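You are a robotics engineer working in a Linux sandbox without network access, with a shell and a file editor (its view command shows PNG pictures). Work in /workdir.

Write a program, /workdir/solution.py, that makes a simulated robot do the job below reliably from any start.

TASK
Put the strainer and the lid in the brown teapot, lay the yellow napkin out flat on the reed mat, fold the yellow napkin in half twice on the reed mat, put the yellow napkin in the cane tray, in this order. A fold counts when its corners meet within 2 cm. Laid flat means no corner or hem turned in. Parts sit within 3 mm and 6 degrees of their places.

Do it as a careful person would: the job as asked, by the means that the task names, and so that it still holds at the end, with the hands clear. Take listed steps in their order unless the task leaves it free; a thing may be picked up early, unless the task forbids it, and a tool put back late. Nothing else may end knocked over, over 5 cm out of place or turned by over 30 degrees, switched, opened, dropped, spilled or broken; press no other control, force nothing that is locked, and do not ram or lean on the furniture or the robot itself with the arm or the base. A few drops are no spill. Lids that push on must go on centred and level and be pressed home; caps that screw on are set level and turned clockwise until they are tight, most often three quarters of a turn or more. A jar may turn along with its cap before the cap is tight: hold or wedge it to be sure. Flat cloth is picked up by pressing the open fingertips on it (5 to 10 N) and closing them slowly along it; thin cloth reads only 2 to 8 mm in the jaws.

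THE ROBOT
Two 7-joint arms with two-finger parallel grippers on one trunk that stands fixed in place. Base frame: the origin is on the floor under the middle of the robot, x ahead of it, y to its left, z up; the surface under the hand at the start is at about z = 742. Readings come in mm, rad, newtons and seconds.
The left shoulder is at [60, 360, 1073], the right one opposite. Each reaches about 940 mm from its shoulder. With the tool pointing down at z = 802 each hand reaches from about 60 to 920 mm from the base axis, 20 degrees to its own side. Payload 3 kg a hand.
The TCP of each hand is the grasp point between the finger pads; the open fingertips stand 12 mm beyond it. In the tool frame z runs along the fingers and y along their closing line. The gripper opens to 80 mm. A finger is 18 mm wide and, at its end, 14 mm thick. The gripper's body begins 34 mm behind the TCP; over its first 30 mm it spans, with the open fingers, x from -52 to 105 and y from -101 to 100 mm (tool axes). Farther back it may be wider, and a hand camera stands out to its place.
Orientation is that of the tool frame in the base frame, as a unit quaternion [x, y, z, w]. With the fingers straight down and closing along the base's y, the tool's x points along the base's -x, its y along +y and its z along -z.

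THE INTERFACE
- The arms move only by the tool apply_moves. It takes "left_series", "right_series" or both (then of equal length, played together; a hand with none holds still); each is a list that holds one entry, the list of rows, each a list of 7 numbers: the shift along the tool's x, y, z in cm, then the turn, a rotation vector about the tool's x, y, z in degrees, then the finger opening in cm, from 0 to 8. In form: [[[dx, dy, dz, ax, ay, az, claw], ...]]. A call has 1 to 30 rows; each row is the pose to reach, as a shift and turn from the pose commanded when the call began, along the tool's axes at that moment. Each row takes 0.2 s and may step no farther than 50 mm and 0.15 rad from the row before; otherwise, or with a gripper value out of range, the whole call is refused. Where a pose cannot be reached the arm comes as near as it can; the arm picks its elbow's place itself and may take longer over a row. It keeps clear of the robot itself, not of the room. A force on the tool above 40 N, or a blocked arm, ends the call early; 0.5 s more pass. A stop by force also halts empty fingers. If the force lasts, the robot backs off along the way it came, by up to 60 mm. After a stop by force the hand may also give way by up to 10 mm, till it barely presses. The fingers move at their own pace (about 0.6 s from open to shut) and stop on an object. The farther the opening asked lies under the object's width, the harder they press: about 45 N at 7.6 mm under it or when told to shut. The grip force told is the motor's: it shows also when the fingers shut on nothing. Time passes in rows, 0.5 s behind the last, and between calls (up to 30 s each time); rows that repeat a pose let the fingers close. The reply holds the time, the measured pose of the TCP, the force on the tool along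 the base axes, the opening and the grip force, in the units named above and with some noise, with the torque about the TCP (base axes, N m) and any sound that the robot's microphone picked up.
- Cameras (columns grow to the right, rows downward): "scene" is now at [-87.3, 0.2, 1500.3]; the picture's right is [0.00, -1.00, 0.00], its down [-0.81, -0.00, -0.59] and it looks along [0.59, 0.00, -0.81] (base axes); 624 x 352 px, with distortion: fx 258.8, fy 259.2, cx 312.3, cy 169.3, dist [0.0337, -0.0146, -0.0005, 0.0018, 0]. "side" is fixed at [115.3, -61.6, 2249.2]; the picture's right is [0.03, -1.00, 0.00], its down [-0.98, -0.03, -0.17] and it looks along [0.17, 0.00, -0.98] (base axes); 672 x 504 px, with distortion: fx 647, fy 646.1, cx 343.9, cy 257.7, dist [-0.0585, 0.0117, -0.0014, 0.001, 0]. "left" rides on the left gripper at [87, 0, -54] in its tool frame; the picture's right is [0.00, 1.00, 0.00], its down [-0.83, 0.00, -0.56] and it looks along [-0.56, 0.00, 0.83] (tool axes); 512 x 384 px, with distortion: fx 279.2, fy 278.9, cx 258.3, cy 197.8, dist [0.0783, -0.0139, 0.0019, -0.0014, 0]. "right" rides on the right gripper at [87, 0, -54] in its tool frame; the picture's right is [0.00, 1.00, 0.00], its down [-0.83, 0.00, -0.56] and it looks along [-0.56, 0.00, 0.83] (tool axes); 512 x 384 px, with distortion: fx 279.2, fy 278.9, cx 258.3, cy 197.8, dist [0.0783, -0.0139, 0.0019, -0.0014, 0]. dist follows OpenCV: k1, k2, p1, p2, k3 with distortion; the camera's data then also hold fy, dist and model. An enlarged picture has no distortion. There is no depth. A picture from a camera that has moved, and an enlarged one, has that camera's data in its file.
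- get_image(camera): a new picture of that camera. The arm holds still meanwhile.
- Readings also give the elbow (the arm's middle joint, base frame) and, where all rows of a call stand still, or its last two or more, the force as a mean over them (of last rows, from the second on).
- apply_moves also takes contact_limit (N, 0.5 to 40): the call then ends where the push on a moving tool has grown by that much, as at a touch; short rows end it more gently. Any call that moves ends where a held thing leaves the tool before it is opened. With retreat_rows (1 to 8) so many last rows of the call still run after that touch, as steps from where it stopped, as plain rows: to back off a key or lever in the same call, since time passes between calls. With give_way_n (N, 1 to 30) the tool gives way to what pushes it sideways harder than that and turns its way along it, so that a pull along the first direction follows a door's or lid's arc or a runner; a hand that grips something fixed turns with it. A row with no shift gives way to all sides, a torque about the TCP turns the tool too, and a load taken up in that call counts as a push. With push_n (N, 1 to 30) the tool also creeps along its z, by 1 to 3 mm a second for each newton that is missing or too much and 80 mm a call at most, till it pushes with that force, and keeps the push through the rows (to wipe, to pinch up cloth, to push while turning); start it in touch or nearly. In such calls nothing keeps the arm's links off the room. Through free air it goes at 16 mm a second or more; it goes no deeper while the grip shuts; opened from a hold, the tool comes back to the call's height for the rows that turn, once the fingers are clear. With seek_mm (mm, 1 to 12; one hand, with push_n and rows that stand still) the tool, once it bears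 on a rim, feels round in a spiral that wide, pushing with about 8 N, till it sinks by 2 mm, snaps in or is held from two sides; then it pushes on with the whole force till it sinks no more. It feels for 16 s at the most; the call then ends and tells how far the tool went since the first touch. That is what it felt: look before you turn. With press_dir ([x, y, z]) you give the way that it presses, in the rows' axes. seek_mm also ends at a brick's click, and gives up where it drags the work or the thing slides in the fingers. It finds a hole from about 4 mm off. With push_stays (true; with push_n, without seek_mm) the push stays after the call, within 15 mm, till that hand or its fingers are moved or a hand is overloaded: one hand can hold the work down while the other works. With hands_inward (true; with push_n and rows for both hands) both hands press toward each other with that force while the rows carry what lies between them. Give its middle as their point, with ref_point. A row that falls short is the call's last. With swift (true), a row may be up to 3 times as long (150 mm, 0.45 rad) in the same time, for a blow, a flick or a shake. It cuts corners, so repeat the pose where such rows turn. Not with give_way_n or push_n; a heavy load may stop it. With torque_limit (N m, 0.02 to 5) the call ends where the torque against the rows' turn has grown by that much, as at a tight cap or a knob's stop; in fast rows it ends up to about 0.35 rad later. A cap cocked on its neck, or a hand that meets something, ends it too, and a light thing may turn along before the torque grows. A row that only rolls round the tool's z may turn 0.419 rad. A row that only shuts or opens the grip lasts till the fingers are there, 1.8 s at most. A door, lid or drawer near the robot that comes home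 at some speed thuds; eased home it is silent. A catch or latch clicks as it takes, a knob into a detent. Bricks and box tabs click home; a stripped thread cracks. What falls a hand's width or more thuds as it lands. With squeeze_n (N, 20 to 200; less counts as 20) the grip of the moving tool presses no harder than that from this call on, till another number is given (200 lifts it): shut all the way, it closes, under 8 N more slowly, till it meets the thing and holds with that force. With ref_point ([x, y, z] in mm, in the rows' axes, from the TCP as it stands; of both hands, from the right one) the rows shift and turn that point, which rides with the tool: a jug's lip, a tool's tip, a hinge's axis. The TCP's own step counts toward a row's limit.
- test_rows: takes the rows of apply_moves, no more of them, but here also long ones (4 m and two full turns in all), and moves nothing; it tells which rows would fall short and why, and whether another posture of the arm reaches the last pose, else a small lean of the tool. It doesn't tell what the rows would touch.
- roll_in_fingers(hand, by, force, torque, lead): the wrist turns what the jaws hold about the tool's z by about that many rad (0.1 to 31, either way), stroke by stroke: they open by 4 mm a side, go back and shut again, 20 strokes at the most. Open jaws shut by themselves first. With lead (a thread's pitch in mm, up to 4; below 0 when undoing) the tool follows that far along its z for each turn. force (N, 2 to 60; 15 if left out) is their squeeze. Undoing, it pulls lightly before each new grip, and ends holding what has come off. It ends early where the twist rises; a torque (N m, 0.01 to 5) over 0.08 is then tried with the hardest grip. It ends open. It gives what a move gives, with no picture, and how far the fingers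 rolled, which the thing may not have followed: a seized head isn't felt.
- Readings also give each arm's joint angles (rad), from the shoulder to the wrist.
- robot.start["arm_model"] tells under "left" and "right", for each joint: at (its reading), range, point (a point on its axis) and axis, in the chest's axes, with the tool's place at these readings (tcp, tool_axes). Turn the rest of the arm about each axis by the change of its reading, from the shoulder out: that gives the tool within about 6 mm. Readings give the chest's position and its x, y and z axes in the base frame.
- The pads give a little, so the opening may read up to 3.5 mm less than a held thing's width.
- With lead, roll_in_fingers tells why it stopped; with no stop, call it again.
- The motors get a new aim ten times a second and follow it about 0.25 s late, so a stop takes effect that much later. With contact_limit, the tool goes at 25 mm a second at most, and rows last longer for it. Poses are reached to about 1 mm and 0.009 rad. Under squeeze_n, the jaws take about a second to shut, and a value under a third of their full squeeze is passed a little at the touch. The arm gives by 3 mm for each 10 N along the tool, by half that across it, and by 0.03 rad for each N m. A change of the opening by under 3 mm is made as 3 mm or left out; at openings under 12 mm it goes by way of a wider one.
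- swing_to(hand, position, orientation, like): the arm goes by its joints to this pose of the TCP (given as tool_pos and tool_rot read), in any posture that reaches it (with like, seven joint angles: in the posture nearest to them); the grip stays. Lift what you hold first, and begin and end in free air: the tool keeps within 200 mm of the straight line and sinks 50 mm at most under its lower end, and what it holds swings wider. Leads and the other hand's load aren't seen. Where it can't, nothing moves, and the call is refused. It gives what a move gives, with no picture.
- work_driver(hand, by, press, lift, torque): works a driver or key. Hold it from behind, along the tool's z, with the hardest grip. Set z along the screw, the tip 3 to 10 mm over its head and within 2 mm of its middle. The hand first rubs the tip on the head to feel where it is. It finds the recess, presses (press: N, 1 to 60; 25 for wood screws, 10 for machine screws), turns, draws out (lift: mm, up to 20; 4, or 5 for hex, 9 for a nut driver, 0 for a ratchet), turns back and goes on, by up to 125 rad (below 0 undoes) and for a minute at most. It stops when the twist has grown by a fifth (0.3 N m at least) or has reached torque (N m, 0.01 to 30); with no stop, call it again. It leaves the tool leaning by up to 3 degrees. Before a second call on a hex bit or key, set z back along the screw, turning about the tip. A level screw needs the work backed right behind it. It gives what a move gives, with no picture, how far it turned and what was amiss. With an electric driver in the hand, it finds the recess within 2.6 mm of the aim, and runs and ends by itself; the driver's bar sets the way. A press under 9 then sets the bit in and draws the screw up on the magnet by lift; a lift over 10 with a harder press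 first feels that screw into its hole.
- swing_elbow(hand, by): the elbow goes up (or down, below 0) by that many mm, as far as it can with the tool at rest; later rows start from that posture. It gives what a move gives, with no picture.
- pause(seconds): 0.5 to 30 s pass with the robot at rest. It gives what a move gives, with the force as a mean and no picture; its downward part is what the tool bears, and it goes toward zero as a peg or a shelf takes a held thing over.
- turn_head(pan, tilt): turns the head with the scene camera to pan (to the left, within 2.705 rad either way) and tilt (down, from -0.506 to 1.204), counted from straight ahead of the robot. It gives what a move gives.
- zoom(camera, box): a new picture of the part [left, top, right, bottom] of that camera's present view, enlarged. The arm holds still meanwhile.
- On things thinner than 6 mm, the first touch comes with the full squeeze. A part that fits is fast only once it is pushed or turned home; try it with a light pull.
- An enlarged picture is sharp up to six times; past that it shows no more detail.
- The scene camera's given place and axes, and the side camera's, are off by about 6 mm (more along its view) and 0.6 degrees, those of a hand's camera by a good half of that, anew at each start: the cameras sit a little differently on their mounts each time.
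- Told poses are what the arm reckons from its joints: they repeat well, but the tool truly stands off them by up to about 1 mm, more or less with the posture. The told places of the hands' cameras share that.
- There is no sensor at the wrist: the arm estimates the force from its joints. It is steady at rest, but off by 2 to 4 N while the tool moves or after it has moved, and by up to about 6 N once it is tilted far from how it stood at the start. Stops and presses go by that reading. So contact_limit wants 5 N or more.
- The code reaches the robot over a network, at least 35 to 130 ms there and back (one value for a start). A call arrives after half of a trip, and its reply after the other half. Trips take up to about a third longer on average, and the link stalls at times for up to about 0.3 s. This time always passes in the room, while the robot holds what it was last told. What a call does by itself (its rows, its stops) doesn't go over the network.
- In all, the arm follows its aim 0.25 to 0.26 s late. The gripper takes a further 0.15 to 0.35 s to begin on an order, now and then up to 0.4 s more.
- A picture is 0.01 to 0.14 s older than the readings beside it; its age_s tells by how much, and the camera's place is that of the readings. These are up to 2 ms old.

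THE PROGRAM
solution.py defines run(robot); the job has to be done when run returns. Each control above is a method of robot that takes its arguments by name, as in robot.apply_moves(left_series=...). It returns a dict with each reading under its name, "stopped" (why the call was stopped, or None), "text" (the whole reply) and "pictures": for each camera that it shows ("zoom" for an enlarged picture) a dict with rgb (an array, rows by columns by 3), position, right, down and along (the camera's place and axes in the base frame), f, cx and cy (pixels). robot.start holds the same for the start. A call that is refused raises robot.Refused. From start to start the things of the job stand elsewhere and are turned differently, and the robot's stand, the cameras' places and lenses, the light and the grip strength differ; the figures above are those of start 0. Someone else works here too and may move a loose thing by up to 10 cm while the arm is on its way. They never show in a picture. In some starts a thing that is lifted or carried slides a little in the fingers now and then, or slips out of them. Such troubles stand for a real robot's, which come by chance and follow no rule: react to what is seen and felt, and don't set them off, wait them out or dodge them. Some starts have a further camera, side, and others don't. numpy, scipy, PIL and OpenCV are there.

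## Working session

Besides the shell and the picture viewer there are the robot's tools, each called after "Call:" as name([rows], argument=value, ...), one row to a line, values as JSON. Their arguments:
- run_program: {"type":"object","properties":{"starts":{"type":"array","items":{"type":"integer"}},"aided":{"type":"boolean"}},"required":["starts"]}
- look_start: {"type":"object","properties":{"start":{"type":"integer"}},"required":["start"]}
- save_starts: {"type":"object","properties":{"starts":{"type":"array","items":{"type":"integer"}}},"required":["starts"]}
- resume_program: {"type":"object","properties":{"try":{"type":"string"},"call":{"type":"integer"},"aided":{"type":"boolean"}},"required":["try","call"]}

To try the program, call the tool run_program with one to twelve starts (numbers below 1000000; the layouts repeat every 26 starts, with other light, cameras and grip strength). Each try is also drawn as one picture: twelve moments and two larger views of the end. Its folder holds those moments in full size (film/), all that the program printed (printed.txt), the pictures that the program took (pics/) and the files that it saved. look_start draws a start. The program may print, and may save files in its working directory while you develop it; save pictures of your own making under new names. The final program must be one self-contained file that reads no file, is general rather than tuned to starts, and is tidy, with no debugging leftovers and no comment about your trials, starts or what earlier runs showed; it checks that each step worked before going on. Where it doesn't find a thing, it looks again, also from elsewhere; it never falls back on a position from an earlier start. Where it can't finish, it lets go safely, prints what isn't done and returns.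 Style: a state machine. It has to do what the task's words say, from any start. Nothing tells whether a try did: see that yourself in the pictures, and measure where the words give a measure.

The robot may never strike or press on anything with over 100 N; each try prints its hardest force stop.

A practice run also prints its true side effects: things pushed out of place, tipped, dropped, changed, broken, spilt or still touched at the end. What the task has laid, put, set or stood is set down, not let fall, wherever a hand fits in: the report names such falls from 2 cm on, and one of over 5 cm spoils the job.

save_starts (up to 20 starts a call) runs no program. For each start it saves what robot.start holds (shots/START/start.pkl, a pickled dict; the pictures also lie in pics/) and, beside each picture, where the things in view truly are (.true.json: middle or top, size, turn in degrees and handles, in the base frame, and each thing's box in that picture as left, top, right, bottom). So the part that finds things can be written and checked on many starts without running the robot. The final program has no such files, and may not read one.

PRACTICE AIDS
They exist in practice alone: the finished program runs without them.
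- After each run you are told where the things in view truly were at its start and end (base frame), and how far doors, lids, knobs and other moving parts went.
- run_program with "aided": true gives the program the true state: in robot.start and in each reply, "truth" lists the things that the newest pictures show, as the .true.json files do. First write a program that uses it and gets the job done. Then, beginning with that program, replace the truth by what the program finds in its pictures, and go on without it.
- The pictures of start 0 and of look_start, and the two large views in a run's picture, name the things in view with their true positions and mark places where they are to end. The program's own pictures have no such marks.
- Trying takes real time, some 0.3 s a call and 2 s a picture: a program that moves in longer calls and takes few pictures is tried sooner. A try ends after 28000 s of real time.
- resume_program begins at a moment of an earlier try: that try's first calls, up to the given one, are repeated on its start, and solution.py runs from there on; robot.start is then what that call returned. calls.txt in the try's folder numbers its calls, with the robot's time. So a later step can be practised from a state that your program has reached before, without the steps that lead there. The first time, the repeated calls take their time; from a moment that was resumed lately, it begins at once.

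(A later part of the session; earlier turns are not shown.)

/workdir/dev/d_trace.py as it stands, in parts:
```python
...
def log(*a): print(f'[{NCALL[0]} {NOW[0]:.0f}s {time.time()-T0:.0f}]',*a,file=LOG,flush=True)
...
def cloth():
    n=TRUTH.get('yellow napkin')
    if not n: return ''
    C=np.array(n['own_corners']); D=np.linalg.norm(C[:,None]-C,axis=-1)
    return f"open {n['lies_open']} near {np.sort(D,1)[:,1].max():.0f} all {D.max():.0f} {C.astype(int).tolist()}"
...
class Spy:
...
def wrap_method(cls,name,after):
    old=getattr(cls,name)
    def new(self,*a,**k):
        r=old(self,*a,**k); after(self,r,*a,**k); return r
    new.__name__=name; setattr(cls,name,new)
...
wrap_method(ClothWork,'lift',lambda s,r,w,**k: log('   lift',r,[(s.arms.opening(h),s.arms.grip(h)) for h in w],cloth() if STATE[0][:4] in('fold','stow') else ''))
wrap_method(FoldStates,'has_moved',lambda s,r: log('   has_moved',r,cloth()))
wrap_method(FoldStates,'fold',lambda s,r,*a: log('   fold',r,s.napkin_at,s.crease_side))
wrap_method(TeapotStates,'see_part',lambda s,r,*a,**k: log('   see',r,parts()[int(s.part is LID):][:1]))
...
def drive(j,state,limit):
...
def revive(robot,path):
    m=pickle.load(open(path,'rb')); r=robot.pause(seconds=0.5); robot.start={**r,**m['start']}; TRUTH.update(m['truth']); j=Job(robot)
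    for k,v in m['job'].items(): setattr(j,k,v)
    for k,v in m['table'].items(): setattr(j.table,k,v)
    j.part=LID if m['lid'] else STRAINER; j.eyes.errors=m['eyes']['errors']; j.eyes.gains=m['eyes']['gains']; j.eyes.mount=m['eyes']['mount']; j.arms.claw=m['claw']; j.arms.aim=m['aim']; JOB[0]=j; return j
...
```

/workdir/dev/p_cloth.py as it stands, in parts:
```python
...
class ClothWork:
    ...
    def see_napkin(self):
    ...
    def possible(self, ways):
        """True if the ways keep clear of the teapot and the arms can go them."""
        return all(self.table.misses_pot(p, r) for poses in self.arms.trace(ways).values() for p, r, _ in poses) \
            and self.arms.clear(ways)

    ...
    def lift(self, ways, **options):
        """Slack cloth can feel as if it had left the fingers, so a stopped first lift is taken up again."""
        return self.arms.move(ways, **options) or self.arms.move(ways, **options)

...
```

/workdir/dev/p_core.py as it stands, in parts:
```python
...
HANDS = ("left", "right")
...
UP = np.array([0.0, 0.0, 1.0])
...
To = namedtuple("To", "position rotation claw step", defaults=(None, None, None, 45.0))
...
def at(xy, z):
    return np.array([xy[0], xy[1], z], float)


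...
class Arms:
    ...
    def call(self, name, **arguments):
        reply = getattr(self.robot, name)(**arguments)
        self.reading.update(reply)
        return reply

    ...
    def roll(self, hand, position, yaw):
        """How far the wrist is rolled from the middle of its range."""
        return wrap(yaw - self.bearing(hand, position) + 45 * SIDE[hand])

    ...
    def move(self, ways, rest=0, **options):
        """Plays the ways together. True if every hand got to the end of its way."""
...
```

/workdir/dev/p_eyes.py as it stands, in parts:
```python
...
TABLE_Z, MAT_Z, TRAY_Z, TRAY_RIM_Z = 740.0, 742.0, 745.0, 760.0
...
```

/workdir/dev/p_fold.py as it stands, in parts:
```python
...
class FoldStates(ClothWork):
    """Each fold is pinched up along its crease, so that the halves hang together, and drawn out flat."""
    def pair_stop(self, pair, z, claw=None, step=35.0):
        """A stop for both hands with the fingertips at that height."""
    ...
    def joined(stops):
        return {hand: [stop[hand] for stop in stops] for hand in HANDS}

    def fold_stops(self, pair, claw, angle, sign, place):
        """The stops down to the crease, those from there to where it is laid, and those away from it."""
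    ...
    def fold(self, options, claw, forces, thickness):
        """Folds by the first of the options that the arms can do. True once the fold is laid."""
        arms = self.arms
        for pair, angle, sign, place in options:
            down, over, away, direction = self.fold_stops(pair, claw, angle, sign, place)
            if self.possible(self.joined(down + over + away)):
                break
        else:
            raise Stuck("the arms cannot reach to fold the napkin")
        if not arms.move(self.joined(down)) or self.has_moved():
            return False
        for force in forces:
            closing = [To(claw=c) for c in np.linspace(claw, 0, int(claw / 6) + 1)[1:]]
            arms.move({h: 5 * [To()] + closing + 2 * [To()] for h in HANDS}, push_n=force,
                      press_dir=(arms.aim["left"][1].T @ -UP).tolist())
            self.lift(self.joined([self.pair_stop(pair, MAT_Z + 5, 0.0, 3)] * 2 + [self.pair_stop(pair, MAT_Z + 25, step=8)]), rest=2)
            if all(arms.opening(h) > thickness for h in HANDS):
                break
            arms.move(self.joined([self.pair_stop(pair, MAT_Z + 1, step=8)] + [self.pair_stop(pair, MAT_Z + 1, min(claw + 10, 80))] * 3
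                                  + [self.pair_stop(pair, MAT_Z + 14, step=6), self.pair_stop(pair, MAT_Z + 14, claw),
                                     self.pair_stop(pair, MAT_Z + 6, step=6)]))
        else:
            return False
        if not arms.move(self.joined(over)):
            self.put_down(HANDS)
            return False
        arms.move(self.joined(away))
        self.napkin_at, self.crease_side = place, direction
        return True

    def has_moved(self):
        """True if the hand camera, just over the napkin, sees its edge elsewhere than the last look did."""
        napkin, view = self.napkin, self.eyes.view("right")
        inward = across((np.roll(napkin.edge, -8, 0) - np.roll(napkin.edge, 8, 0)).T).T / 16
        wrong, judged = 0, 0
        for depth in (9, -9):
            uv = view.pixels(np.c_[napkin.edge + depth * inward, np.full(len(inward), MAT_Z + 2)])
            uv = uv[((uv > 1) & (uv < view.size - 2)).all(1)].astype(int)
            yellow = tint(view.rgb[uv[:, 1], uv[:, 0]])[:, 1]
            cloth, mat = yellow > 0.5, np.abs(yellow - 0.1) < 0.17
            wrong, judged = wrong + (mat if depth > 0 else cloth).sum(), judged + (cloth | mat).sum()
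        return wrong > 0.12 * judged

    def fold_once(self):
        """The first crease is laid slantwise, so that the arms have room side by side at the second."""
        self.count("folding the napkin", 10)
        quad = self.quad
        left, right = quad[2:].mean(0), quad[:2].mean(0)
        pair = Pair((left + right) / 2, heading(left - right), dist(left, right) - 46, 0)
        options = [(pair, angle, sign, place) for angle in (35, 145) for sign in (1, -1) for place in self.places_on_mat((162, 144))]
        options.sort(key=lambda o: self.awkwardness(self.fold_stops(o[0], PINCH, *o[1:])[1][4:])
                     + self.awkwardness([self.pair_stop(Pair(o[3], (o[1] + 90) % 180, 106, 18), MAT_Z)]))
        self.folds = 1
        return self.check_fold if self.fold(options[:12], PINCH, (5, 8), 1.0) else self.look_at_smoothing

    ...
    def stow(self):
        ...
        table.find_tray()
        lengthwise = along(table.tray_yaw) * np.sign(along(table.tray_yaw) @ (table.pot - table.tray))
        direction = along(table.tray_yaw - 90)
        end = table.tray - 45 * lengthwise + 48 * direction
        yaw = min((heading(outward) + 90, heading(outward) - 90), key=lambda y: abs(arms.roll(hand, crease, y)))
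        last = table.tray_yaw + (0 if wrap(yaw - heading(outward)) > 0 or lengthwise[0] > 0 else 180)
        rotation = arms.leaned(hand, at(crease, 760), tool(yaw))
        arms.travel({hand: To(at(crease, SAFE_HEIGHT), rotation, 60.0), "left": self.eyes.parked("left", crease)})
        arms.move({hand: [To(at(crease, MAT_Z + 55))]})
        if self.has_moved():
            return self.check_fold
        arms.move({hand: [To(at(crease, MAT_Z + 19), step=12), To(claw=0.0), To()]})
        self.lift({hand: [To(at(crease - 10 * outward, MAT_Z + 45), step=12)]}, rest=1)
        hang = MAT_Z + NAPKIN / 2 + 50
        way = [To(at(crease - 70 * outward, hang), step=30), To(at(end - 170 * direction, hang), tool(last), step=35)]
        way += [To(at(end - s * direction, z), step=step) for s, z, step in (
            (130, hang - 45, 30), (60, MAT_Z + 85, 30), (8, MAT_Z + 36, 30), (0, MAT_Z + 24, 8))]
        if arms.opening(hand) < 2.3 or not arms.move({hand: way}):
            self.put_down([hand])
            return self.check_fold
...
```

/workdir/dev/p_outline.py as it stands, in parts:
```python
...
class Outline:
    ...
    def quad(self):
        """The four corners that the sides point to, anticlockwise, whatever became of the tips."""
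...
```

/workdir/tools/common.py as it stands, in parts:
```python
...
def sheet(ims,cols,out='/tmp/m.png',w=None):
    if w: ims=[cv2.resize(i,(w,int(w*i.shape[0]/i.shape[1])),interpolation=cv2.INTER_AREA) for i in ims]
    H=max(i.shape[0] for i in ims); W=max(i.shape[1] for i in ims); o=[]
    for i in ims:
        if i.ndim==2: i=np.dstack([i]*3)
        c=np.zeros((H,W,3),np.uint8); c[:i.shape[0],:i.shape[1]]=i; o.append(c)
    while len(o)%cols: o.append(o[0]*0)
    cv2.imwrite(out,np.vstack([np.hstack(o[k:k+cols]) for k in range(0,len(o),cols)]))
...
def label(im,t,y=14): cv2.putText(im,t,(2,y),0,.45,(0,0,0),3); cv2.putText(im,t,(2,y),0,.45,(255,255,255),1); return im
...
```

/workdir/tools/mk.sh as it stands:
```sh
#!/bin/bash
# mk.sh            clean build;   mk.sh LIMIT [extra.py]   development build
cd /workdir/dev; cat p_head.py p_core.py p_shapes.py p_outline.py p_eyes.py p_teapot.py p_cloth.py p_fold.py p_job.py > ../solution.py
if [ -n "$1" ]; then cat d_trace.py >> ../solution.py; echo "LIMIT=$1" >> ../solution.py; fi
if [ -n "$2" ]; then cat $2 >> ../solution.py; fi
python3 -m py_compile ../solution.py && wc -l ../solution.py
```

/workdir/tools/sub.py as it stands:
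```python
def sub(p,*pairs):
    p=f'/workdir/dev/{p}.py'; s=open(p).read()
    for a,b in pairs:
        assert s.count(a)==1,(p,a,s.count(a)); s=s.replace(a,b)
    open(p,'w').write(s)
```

View /tmp/m.png

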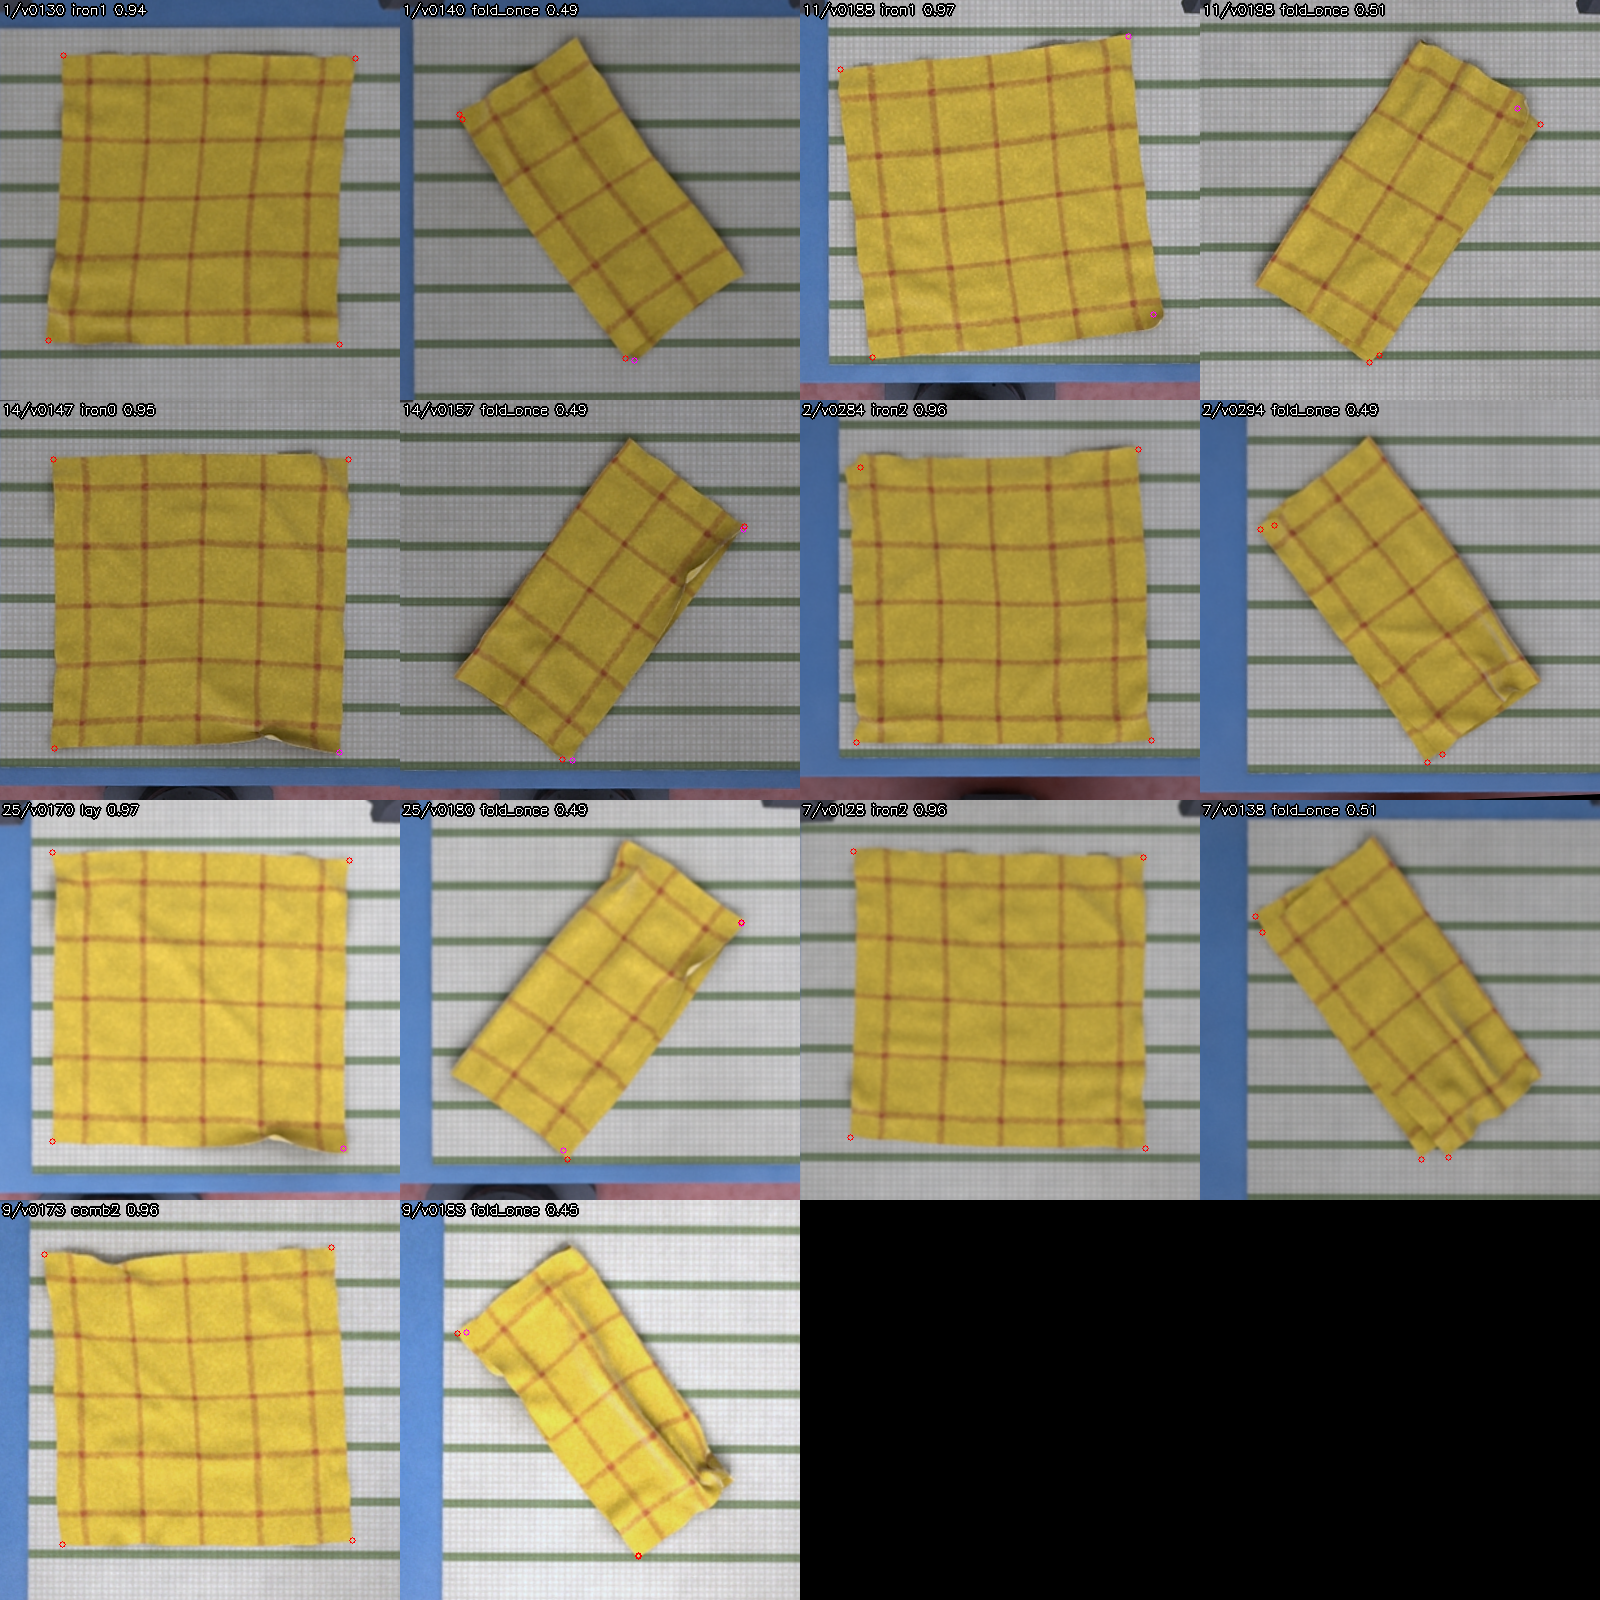

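```bash
cd /workdir; for s in 9 7 2 1 14 25 11; do ls runs/018_start$s/memo*smoothing* | tail -1; grep -h "STATE fold_once" runs/018_start$s/log.txt; done; sed -n 168,184p runs/018_start9/calls.txt | cut -c1-150; cat dev/x5.py | head -40
```

```text
runs/018_start9/memo0171_look_at_smoothing.pkl
[173 339s 866] STATE fold_once
runs/018_start7/memo0126_look_at_smoothing.pkl
[128 220s 678] STATE fold_once
runs/018_start2/memo0282_look_at_smoothing.pkl
[284 532s 1419] STATE fold_once
runs/018_start1/memo0128_look_at_smoothing.pkl
[130 236s 640] STATE fold_once
runs/018_start14/memo0145_look_at_smoothing.pkl
[147 278s 718] STATE fold_once
runs/018_start25/memo0147_look_at_smoothing.pkl
[170 300s 881] STATE fold_once
runs/018_start11/memo0186_look_at_smoothing.pkl
[188 360s 991] STATE fold_once
168 326.3 s apply_moves
169 328.3 s apply_moves
170 328.4 s test_rows
171 334.3 s apply_moves
172 338.7 s apply_moves
173 338.8 s zoom
174 339.5 s test_rows
175 344.1 s apply_moves
176 344.2 s get_image
177 355.2 s apply_moves
178 357.5 s apply_moves
179 364.1 s apply_moves
180 364.9 s apply_moves
181 367.3 s apply_moves
182 372.9 s apply_moves
183 373.0 s zoom
184 374.2 s test_rows
def pair(m,hd,span,tilt,z):
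    return {h:(at(m+SIDE[h]*along(hd)*span/2,z),tool(hd+90+SIDE[h]*90,tilt)) for h in HANDS}
def fold(j,m,hd,span,tilt,w,F,hd2,dr,centre,layers):
    arms=j.arms; lift=FINGERTIP*np.cos(np.radians(tilt))+9*np.sin(np.radians(tilt)); z=MAT+1.5*layers+lift
    def go(*stops,claw=None,**o):
        W={h:[] for h in HANDS}
        for (mm,a,sp,zz,step) in stops:
            for h,(p,R) in pair(mm,a,sp,tilt,zz).items(): W[h].append(To(p,R,claw,step))
        return arms.move(W,**o)
    go((m,hd,340,z+110,45),(m,hd,span,z+35,35),(m,hd,span,z+3,14),claw=w); t=NOW[0]
    d=[np.sin(np.radians(tilt)),0,np.cos(np.radians(tilt))]; R=arms.aim['left'][1]; d=(R.T@-UP).tolist()
    arms.move({h:[To()]*5+[To(claw=c) for c in np.linspace(w,0,int(w/6)+1)[1:]]+[To(),To()] for h in HANDS},push_n=F,press_dir=d); state(arms,f'pressed {NOW[0]-t:.1f}')
    go((m,hd,span,z+2,3),(m,hd,span,z+2,3),(m,hd,span,z+22,8),claw=0,rest=2); state(arms,'lifted'); log(truth_text())
    L=145-w/2+2; top=MAT+lift+L; d=-across(along(hd2))*dr; end=centre+d*(L/2); 
    prof=[(0,25),(40,12),(130,-6),(190,-28),(235,-62),(262,-L+25),(275,-L+8)]; x0=end-d*prof[-1][0]
    n=int(abs(hd2-hd)/8)+1
    go((m,hd,span,top+25,25),*[(m+(x0-m)*f,hd+(hd2-hd)*f,span,top+25,35) for f in np.linspace(0,1,n+1)[1:]],rest=1); snap(arms,'hang',at(x0,820))
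    go(*[(x0+d*s,hd2,span,top+dz,35 if s<260 else 15) for s,dz in prof[1:]]); log('laid',truth_text())
    go((end,hd2,span,top-L+8,10),(end,hd2,span,top-L+8,10),(end,hd2,span,top-L+60,20),(end,hd2,340,top,45),claw=24)
    j.c=centre; return end,d
def run(robot):
    j=Job(resumed(robot)); j.layers=0; a=eval(which()); arms=j.arms
    o=j.see(); Q=o.quad(); Q=np.roll(Q,-int(np.argmin(Q@[1,1])),0)
    l,r=(Q[2]+Q[3])/2,(Q[0]+Q[1])/2; centre=np.clip([560,0],j.mat-50,j.mat+50); j.note('fold1',[l,r])
    fold(j,(l+r)/2,heading(l-r),dist(l,r)-46,0,44,5,a['h1'],a['dir'],centre,1); o=j.see()
    box=cv2.boxPoints(cv2.minAreaRect(o.edge.astype(np.float32))).astype(float); m=box.mean(0)
    sides=sorted([box[1]-box[0],box[2]-box[1]],key=np.linalg.norm); hd=heading(sides[0])%180; span=np.linalg.norm(sides[0])-40; log('box',m,hd,span,np.linalg.norm(sides[1]))
    arms.move({h:[To(p,R)] for h,(p,R) in pair(m,hd,340,15,880).items()}); ok=[]
    for h2 in (hd,90,(hd+90)/2):
      for t in (5,10,15,20,25,30):
        if arms.clear({h:[pair(m,h2,340,t,880)[h],pair(m,h2,span,t,760)[h]] for h in HANDS}): ok.append((h2,t)); break
    log(ok); j.note('fold2',[m])
    fold(j,m,hd,span,ok[0][1]+3,70,14,90,1,centre,2); j.see()
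```

```bash
cd /workdir; python3 - <<'E'
import sys,re; sys.path.insert(0,'tools')
from sub import sub
s=open('dev/p_fold.py').read()
a=s.index('    def has_moved'); b=s.index('    def fold_once'); s=s[:a]+s[b:]; open('dev/p_fold.py','w').write(s)
sub('p_fold',("if not arms.move(self.joined(down)) or self.has_moved():","if not arms.move(self.joined(down)):"),
("""        arms.move({hand: [To(at(crease, MAT_Z + 55))]})
        if self.has_moved():
            return self.check_fold
        arms.move({hand: [To(at(crease, MAT_Z + 19), step=12), To(claw=0.0), To()]})""",
"""        arms.move({hand: [To(at(crease, MAT_Z + 55)), To(at(crease, MAT_Z + 19), step=12), To(claw=0.0), To()]})"""))
sub('d_trace',("wrap_method(FoldStates,'has_moved',lambda s,r: log('   has_moved',r,cloth()))\n",""))
E
cat > dev/x_film.py <<'E'
def snap(j,tag,hands=HANDS):
    for h in hands:
        r=j.arms.call('get_image',camera=h); cv2.imwrite(f's{NCALL[0]:03d}_{tag}_{h}.png',r['pictures'][h]['rgb'][:,:,::-1])
    log('SNAP',tag,hands_(),cloth())
hands_=hands
def fold(self, options, claw, forces, thickness):
    arms = self.arms
    for pair, angle, sign, place in options:
        down, over, away, direction = self.fold_stops(pair, claw, angle, sign, place)
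        if self.possible(self.joined(down + over + away)): break
    arms.move(self.joined(down))
    closing = [To(claw=c) for c in np.linspace(claw, 0, int(claw / 6) + 1)[1:]]
    arms.move({h: 5 * [To()] + closing + 2 * [To()] for h in HANDS}, push_n=forces[0], press_dir=(arms.aim["left"][1].T @ -UP).tolist())
    self.lift(self.joined([self.pair_stop(pair, MAT_Z + 5, 0.0, 3)] * 2 + [self.pair_stop(pair, MAT_Z + 25, step=8)]), rest=2)
    snap(self,'lifted')
    for tag,part in (('hang',over[:8]),('draw',over[8:11]),('low',over[11:13]),('down',over[13:]),('open',away[:2])):
        arms.move(self.joined(part)); snap(self,tag)
    arms.move(self.joined(away[2:])); snap(self,'away')
    self.napkin_at, self.crease_side = place, direction
    return True
FoldStates.fold=fold
def run(robot):
    j=revive(Spy(robot),'/workdir/runs/018_start9/memo0171_look_at_smoothing.pkl'); HOOK['until']='fold_again'
    j.napkin=j.see_napkin(); q=j.napkin.quad(); j.quad=np.roll(q,-int(np.argmin(q.sum(1))),0)
    drive(j,j.fold_once,1e4)
E
tools/mk.sh 9999 x_film.py
```

```text
1528 ../solution.py
```

Call:
resume_program(try="018_start9", call=171, aided=true)

```text
start 9: the program ran to its end; ended at 381 s after 30 calls; force stops 0; side effects: none; picture: runs/019_start9/film.png
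truly, at the start (base frame, mm): teapot strainer middle [791.0, 246.0, 768.0], turned -126.0 degrees; brown teapot lid middle [676.0, 387.0, 756.0], turned 84.0 degrees; yellow napkin middle [511.0, 308.0, 761.0], its own corners [[429.0, 308.0, 741.0], [483.0, 249.0, 741.0], [607.0, 260.0, 757.0], [477.0, 340.0, 777.0]], 23% lying open; reed mat top [565.0, -70.0, 742.0], turned 0.0 degrees; tea tray top [547.0, -420.0, 745.0], turned -90.0 degrees
truly, at the end (base frame, mm): teapot strainer middle [670.0, -423.0, 808.0], turned -125.0 degrees; brown teapot lid middle [669.0, -424.0, 846.0], turned 84.0 degrees; yellow napkin middle [564.0, 1.0, 745.0], its own corners [[402.0, -20.0, 743.0], [406.0, -23.0, 743.0], [644.0, 144.0, 743.0], [646.0, 132.0, 747.0]], 49% lying open; reed mat top [565.0, -70.0, 742.0], turned 0.0 degrees; tea tray top [547.0, -420.0, 745.0], turned -90.0 degrees; brown teapot middle [670.0, -420.0, 785.0], turned -90.0 degrees; cane tray middle [547.0, -420.0, 751.0], turned -90.0 degrees
steps 2 t 381.3
```

```bash
cd /workdir/runs/019_start9; cut -c1-260 log.txt; python3 - <<'E'
import sys,glob; sys.path.insert(0,'/workdir/tools')
from common import *
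fs=sorted(glob.glob('s*_right.png'))+sorted(glob.glob('s*_left.png'))
sheet([label(cv2.imread(f),f) for f in fs],4,w=480)
E
```

```text
[3 340s 827] NAPKIN after  area 100 box [297.4 301.1] flaws [5.5 5.2 9.2 6.8] open 0.96 near 290 all 420 [[419, -174, 743], [712, -153, 746], [705, 134, 747], [415, 116, 743]]
[3 340s 827] STATE fold_once
[6 352s 860]    moved {'push_n': 5} L[556.1  97.9 755.2] F[-0.6 -0.6  4.5] o8.5 R[ 562.7 -142.7  755.6] F[-0.2  0.9  5.3] o2.0
[7 354s 868]    lift True [(7.5, 22.4), (2.0, 24.8)] open 0.84 near 261 all 395 [[430, -167, 743], [691, -155, 746], [686, 134, 747], [439, 124, 743]]
[9 354s 871] SNAP lifted L[555.4 100.1 776.6] F[-1.1 -0.6 -2.4] o7.5 g22.4 R[ 561.5 -142.2  776.5] F[-0.8  0.4 -0.9] o2.0 g24.8 open 0.84 near 261 all 395 [[430, -167, 743], [691, -155, 746], [686, 134, 747], [439, 124, 743]]
[12 359s 897] SNAP hang L[535.8 244.4 901.6] F[ 0.1 -0.7 -1.6] o7.1 g21.2 R[338.1 105.7 902.6] F[ 0.2 -0.3  0.8] o2.0 g24.7 open 0.12 near 32 all 294 [[327, 90, 754], [332, 88, 755], [569, 256, 760], [545, 274, 772]]
[15 361s 914] SNAP draw L[644.5  89.  848.2] F[-2.2  0.2 -0.8] o7.1 g21.7 R[446.6 -50.6 849.1] F[-2.3 -0.7  0.8] o2.0 g25.1 open 0.25 near 12 all 285 [[393, 0, 743], [397, -5, 743], [630, 159, 741], [631, 148, 745]]
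[18 363s 926] SNAP low L[685.9  29.9 776.6] F[-1.  -0.4 -1.8] o7.1 g21.9 R[ 487.1 -109.2  777. ] F[-2.4  0.5 -0.2] o2.0 g24.6 open 0.45 near 12 all 292 [[399, -14, 743], [403, -17, 743], [641, 149, 743], [642, 138, 747]]
[21 364s 935] SNAP down L[693.3  20.  759.3] F[-0.7 -1.2 -0.7] o7.1 g21.3 R[ 494.7 -119.8  760.6] F[0.5 1.3 1.6] o2.0 g24.7 open 0.48 near 13 all 293 [[402, -20, 743], [406, -23, 743], [645, 143, 743], [647, 131, 747]]
[24 370s 956] SNAP open L[693.   19.9 759.2] F[-0.2 -1.2 -1.8] o24.1 g0.1 R[ 494.8 -120.   760.5] F[0.9 1.1 0.5] o23.8 g0.0 open 0.49 near 13 all 292 [[402, -20, 743], [406, -23, 743], [644, 144, 743], [646, 132, 747]]
[27 372s 962] SNAP away L[693.4  19.5 821. ] F[-0.2 -0.2 -1.3] o24.1 g0.1 R[ 495.6 -120.5  821.4] F[-1.3  0.6 -1.7] o23.8 g0.1 open 0.49 near 13 all 292 [[402, -20, 743], [406, -23, 743], [644, 144, 743], [646, 132, 747]]
[27 372s 962] STATE check_fold
[29 378s 970] NAPKIN after fold_once area 51 box [151.7 297.6] flaws  open 0.49 near 13 all 292 [[402, -20, 743], [406, -23, 743], [644, 144, 743], [646, 132, 747]]
[30 381s 973] END 2 open 0.49 near 13 all 292 [[402, -20, 743], [406, -23, 743], [644, 144, 743], [646, 132, 747]]
```

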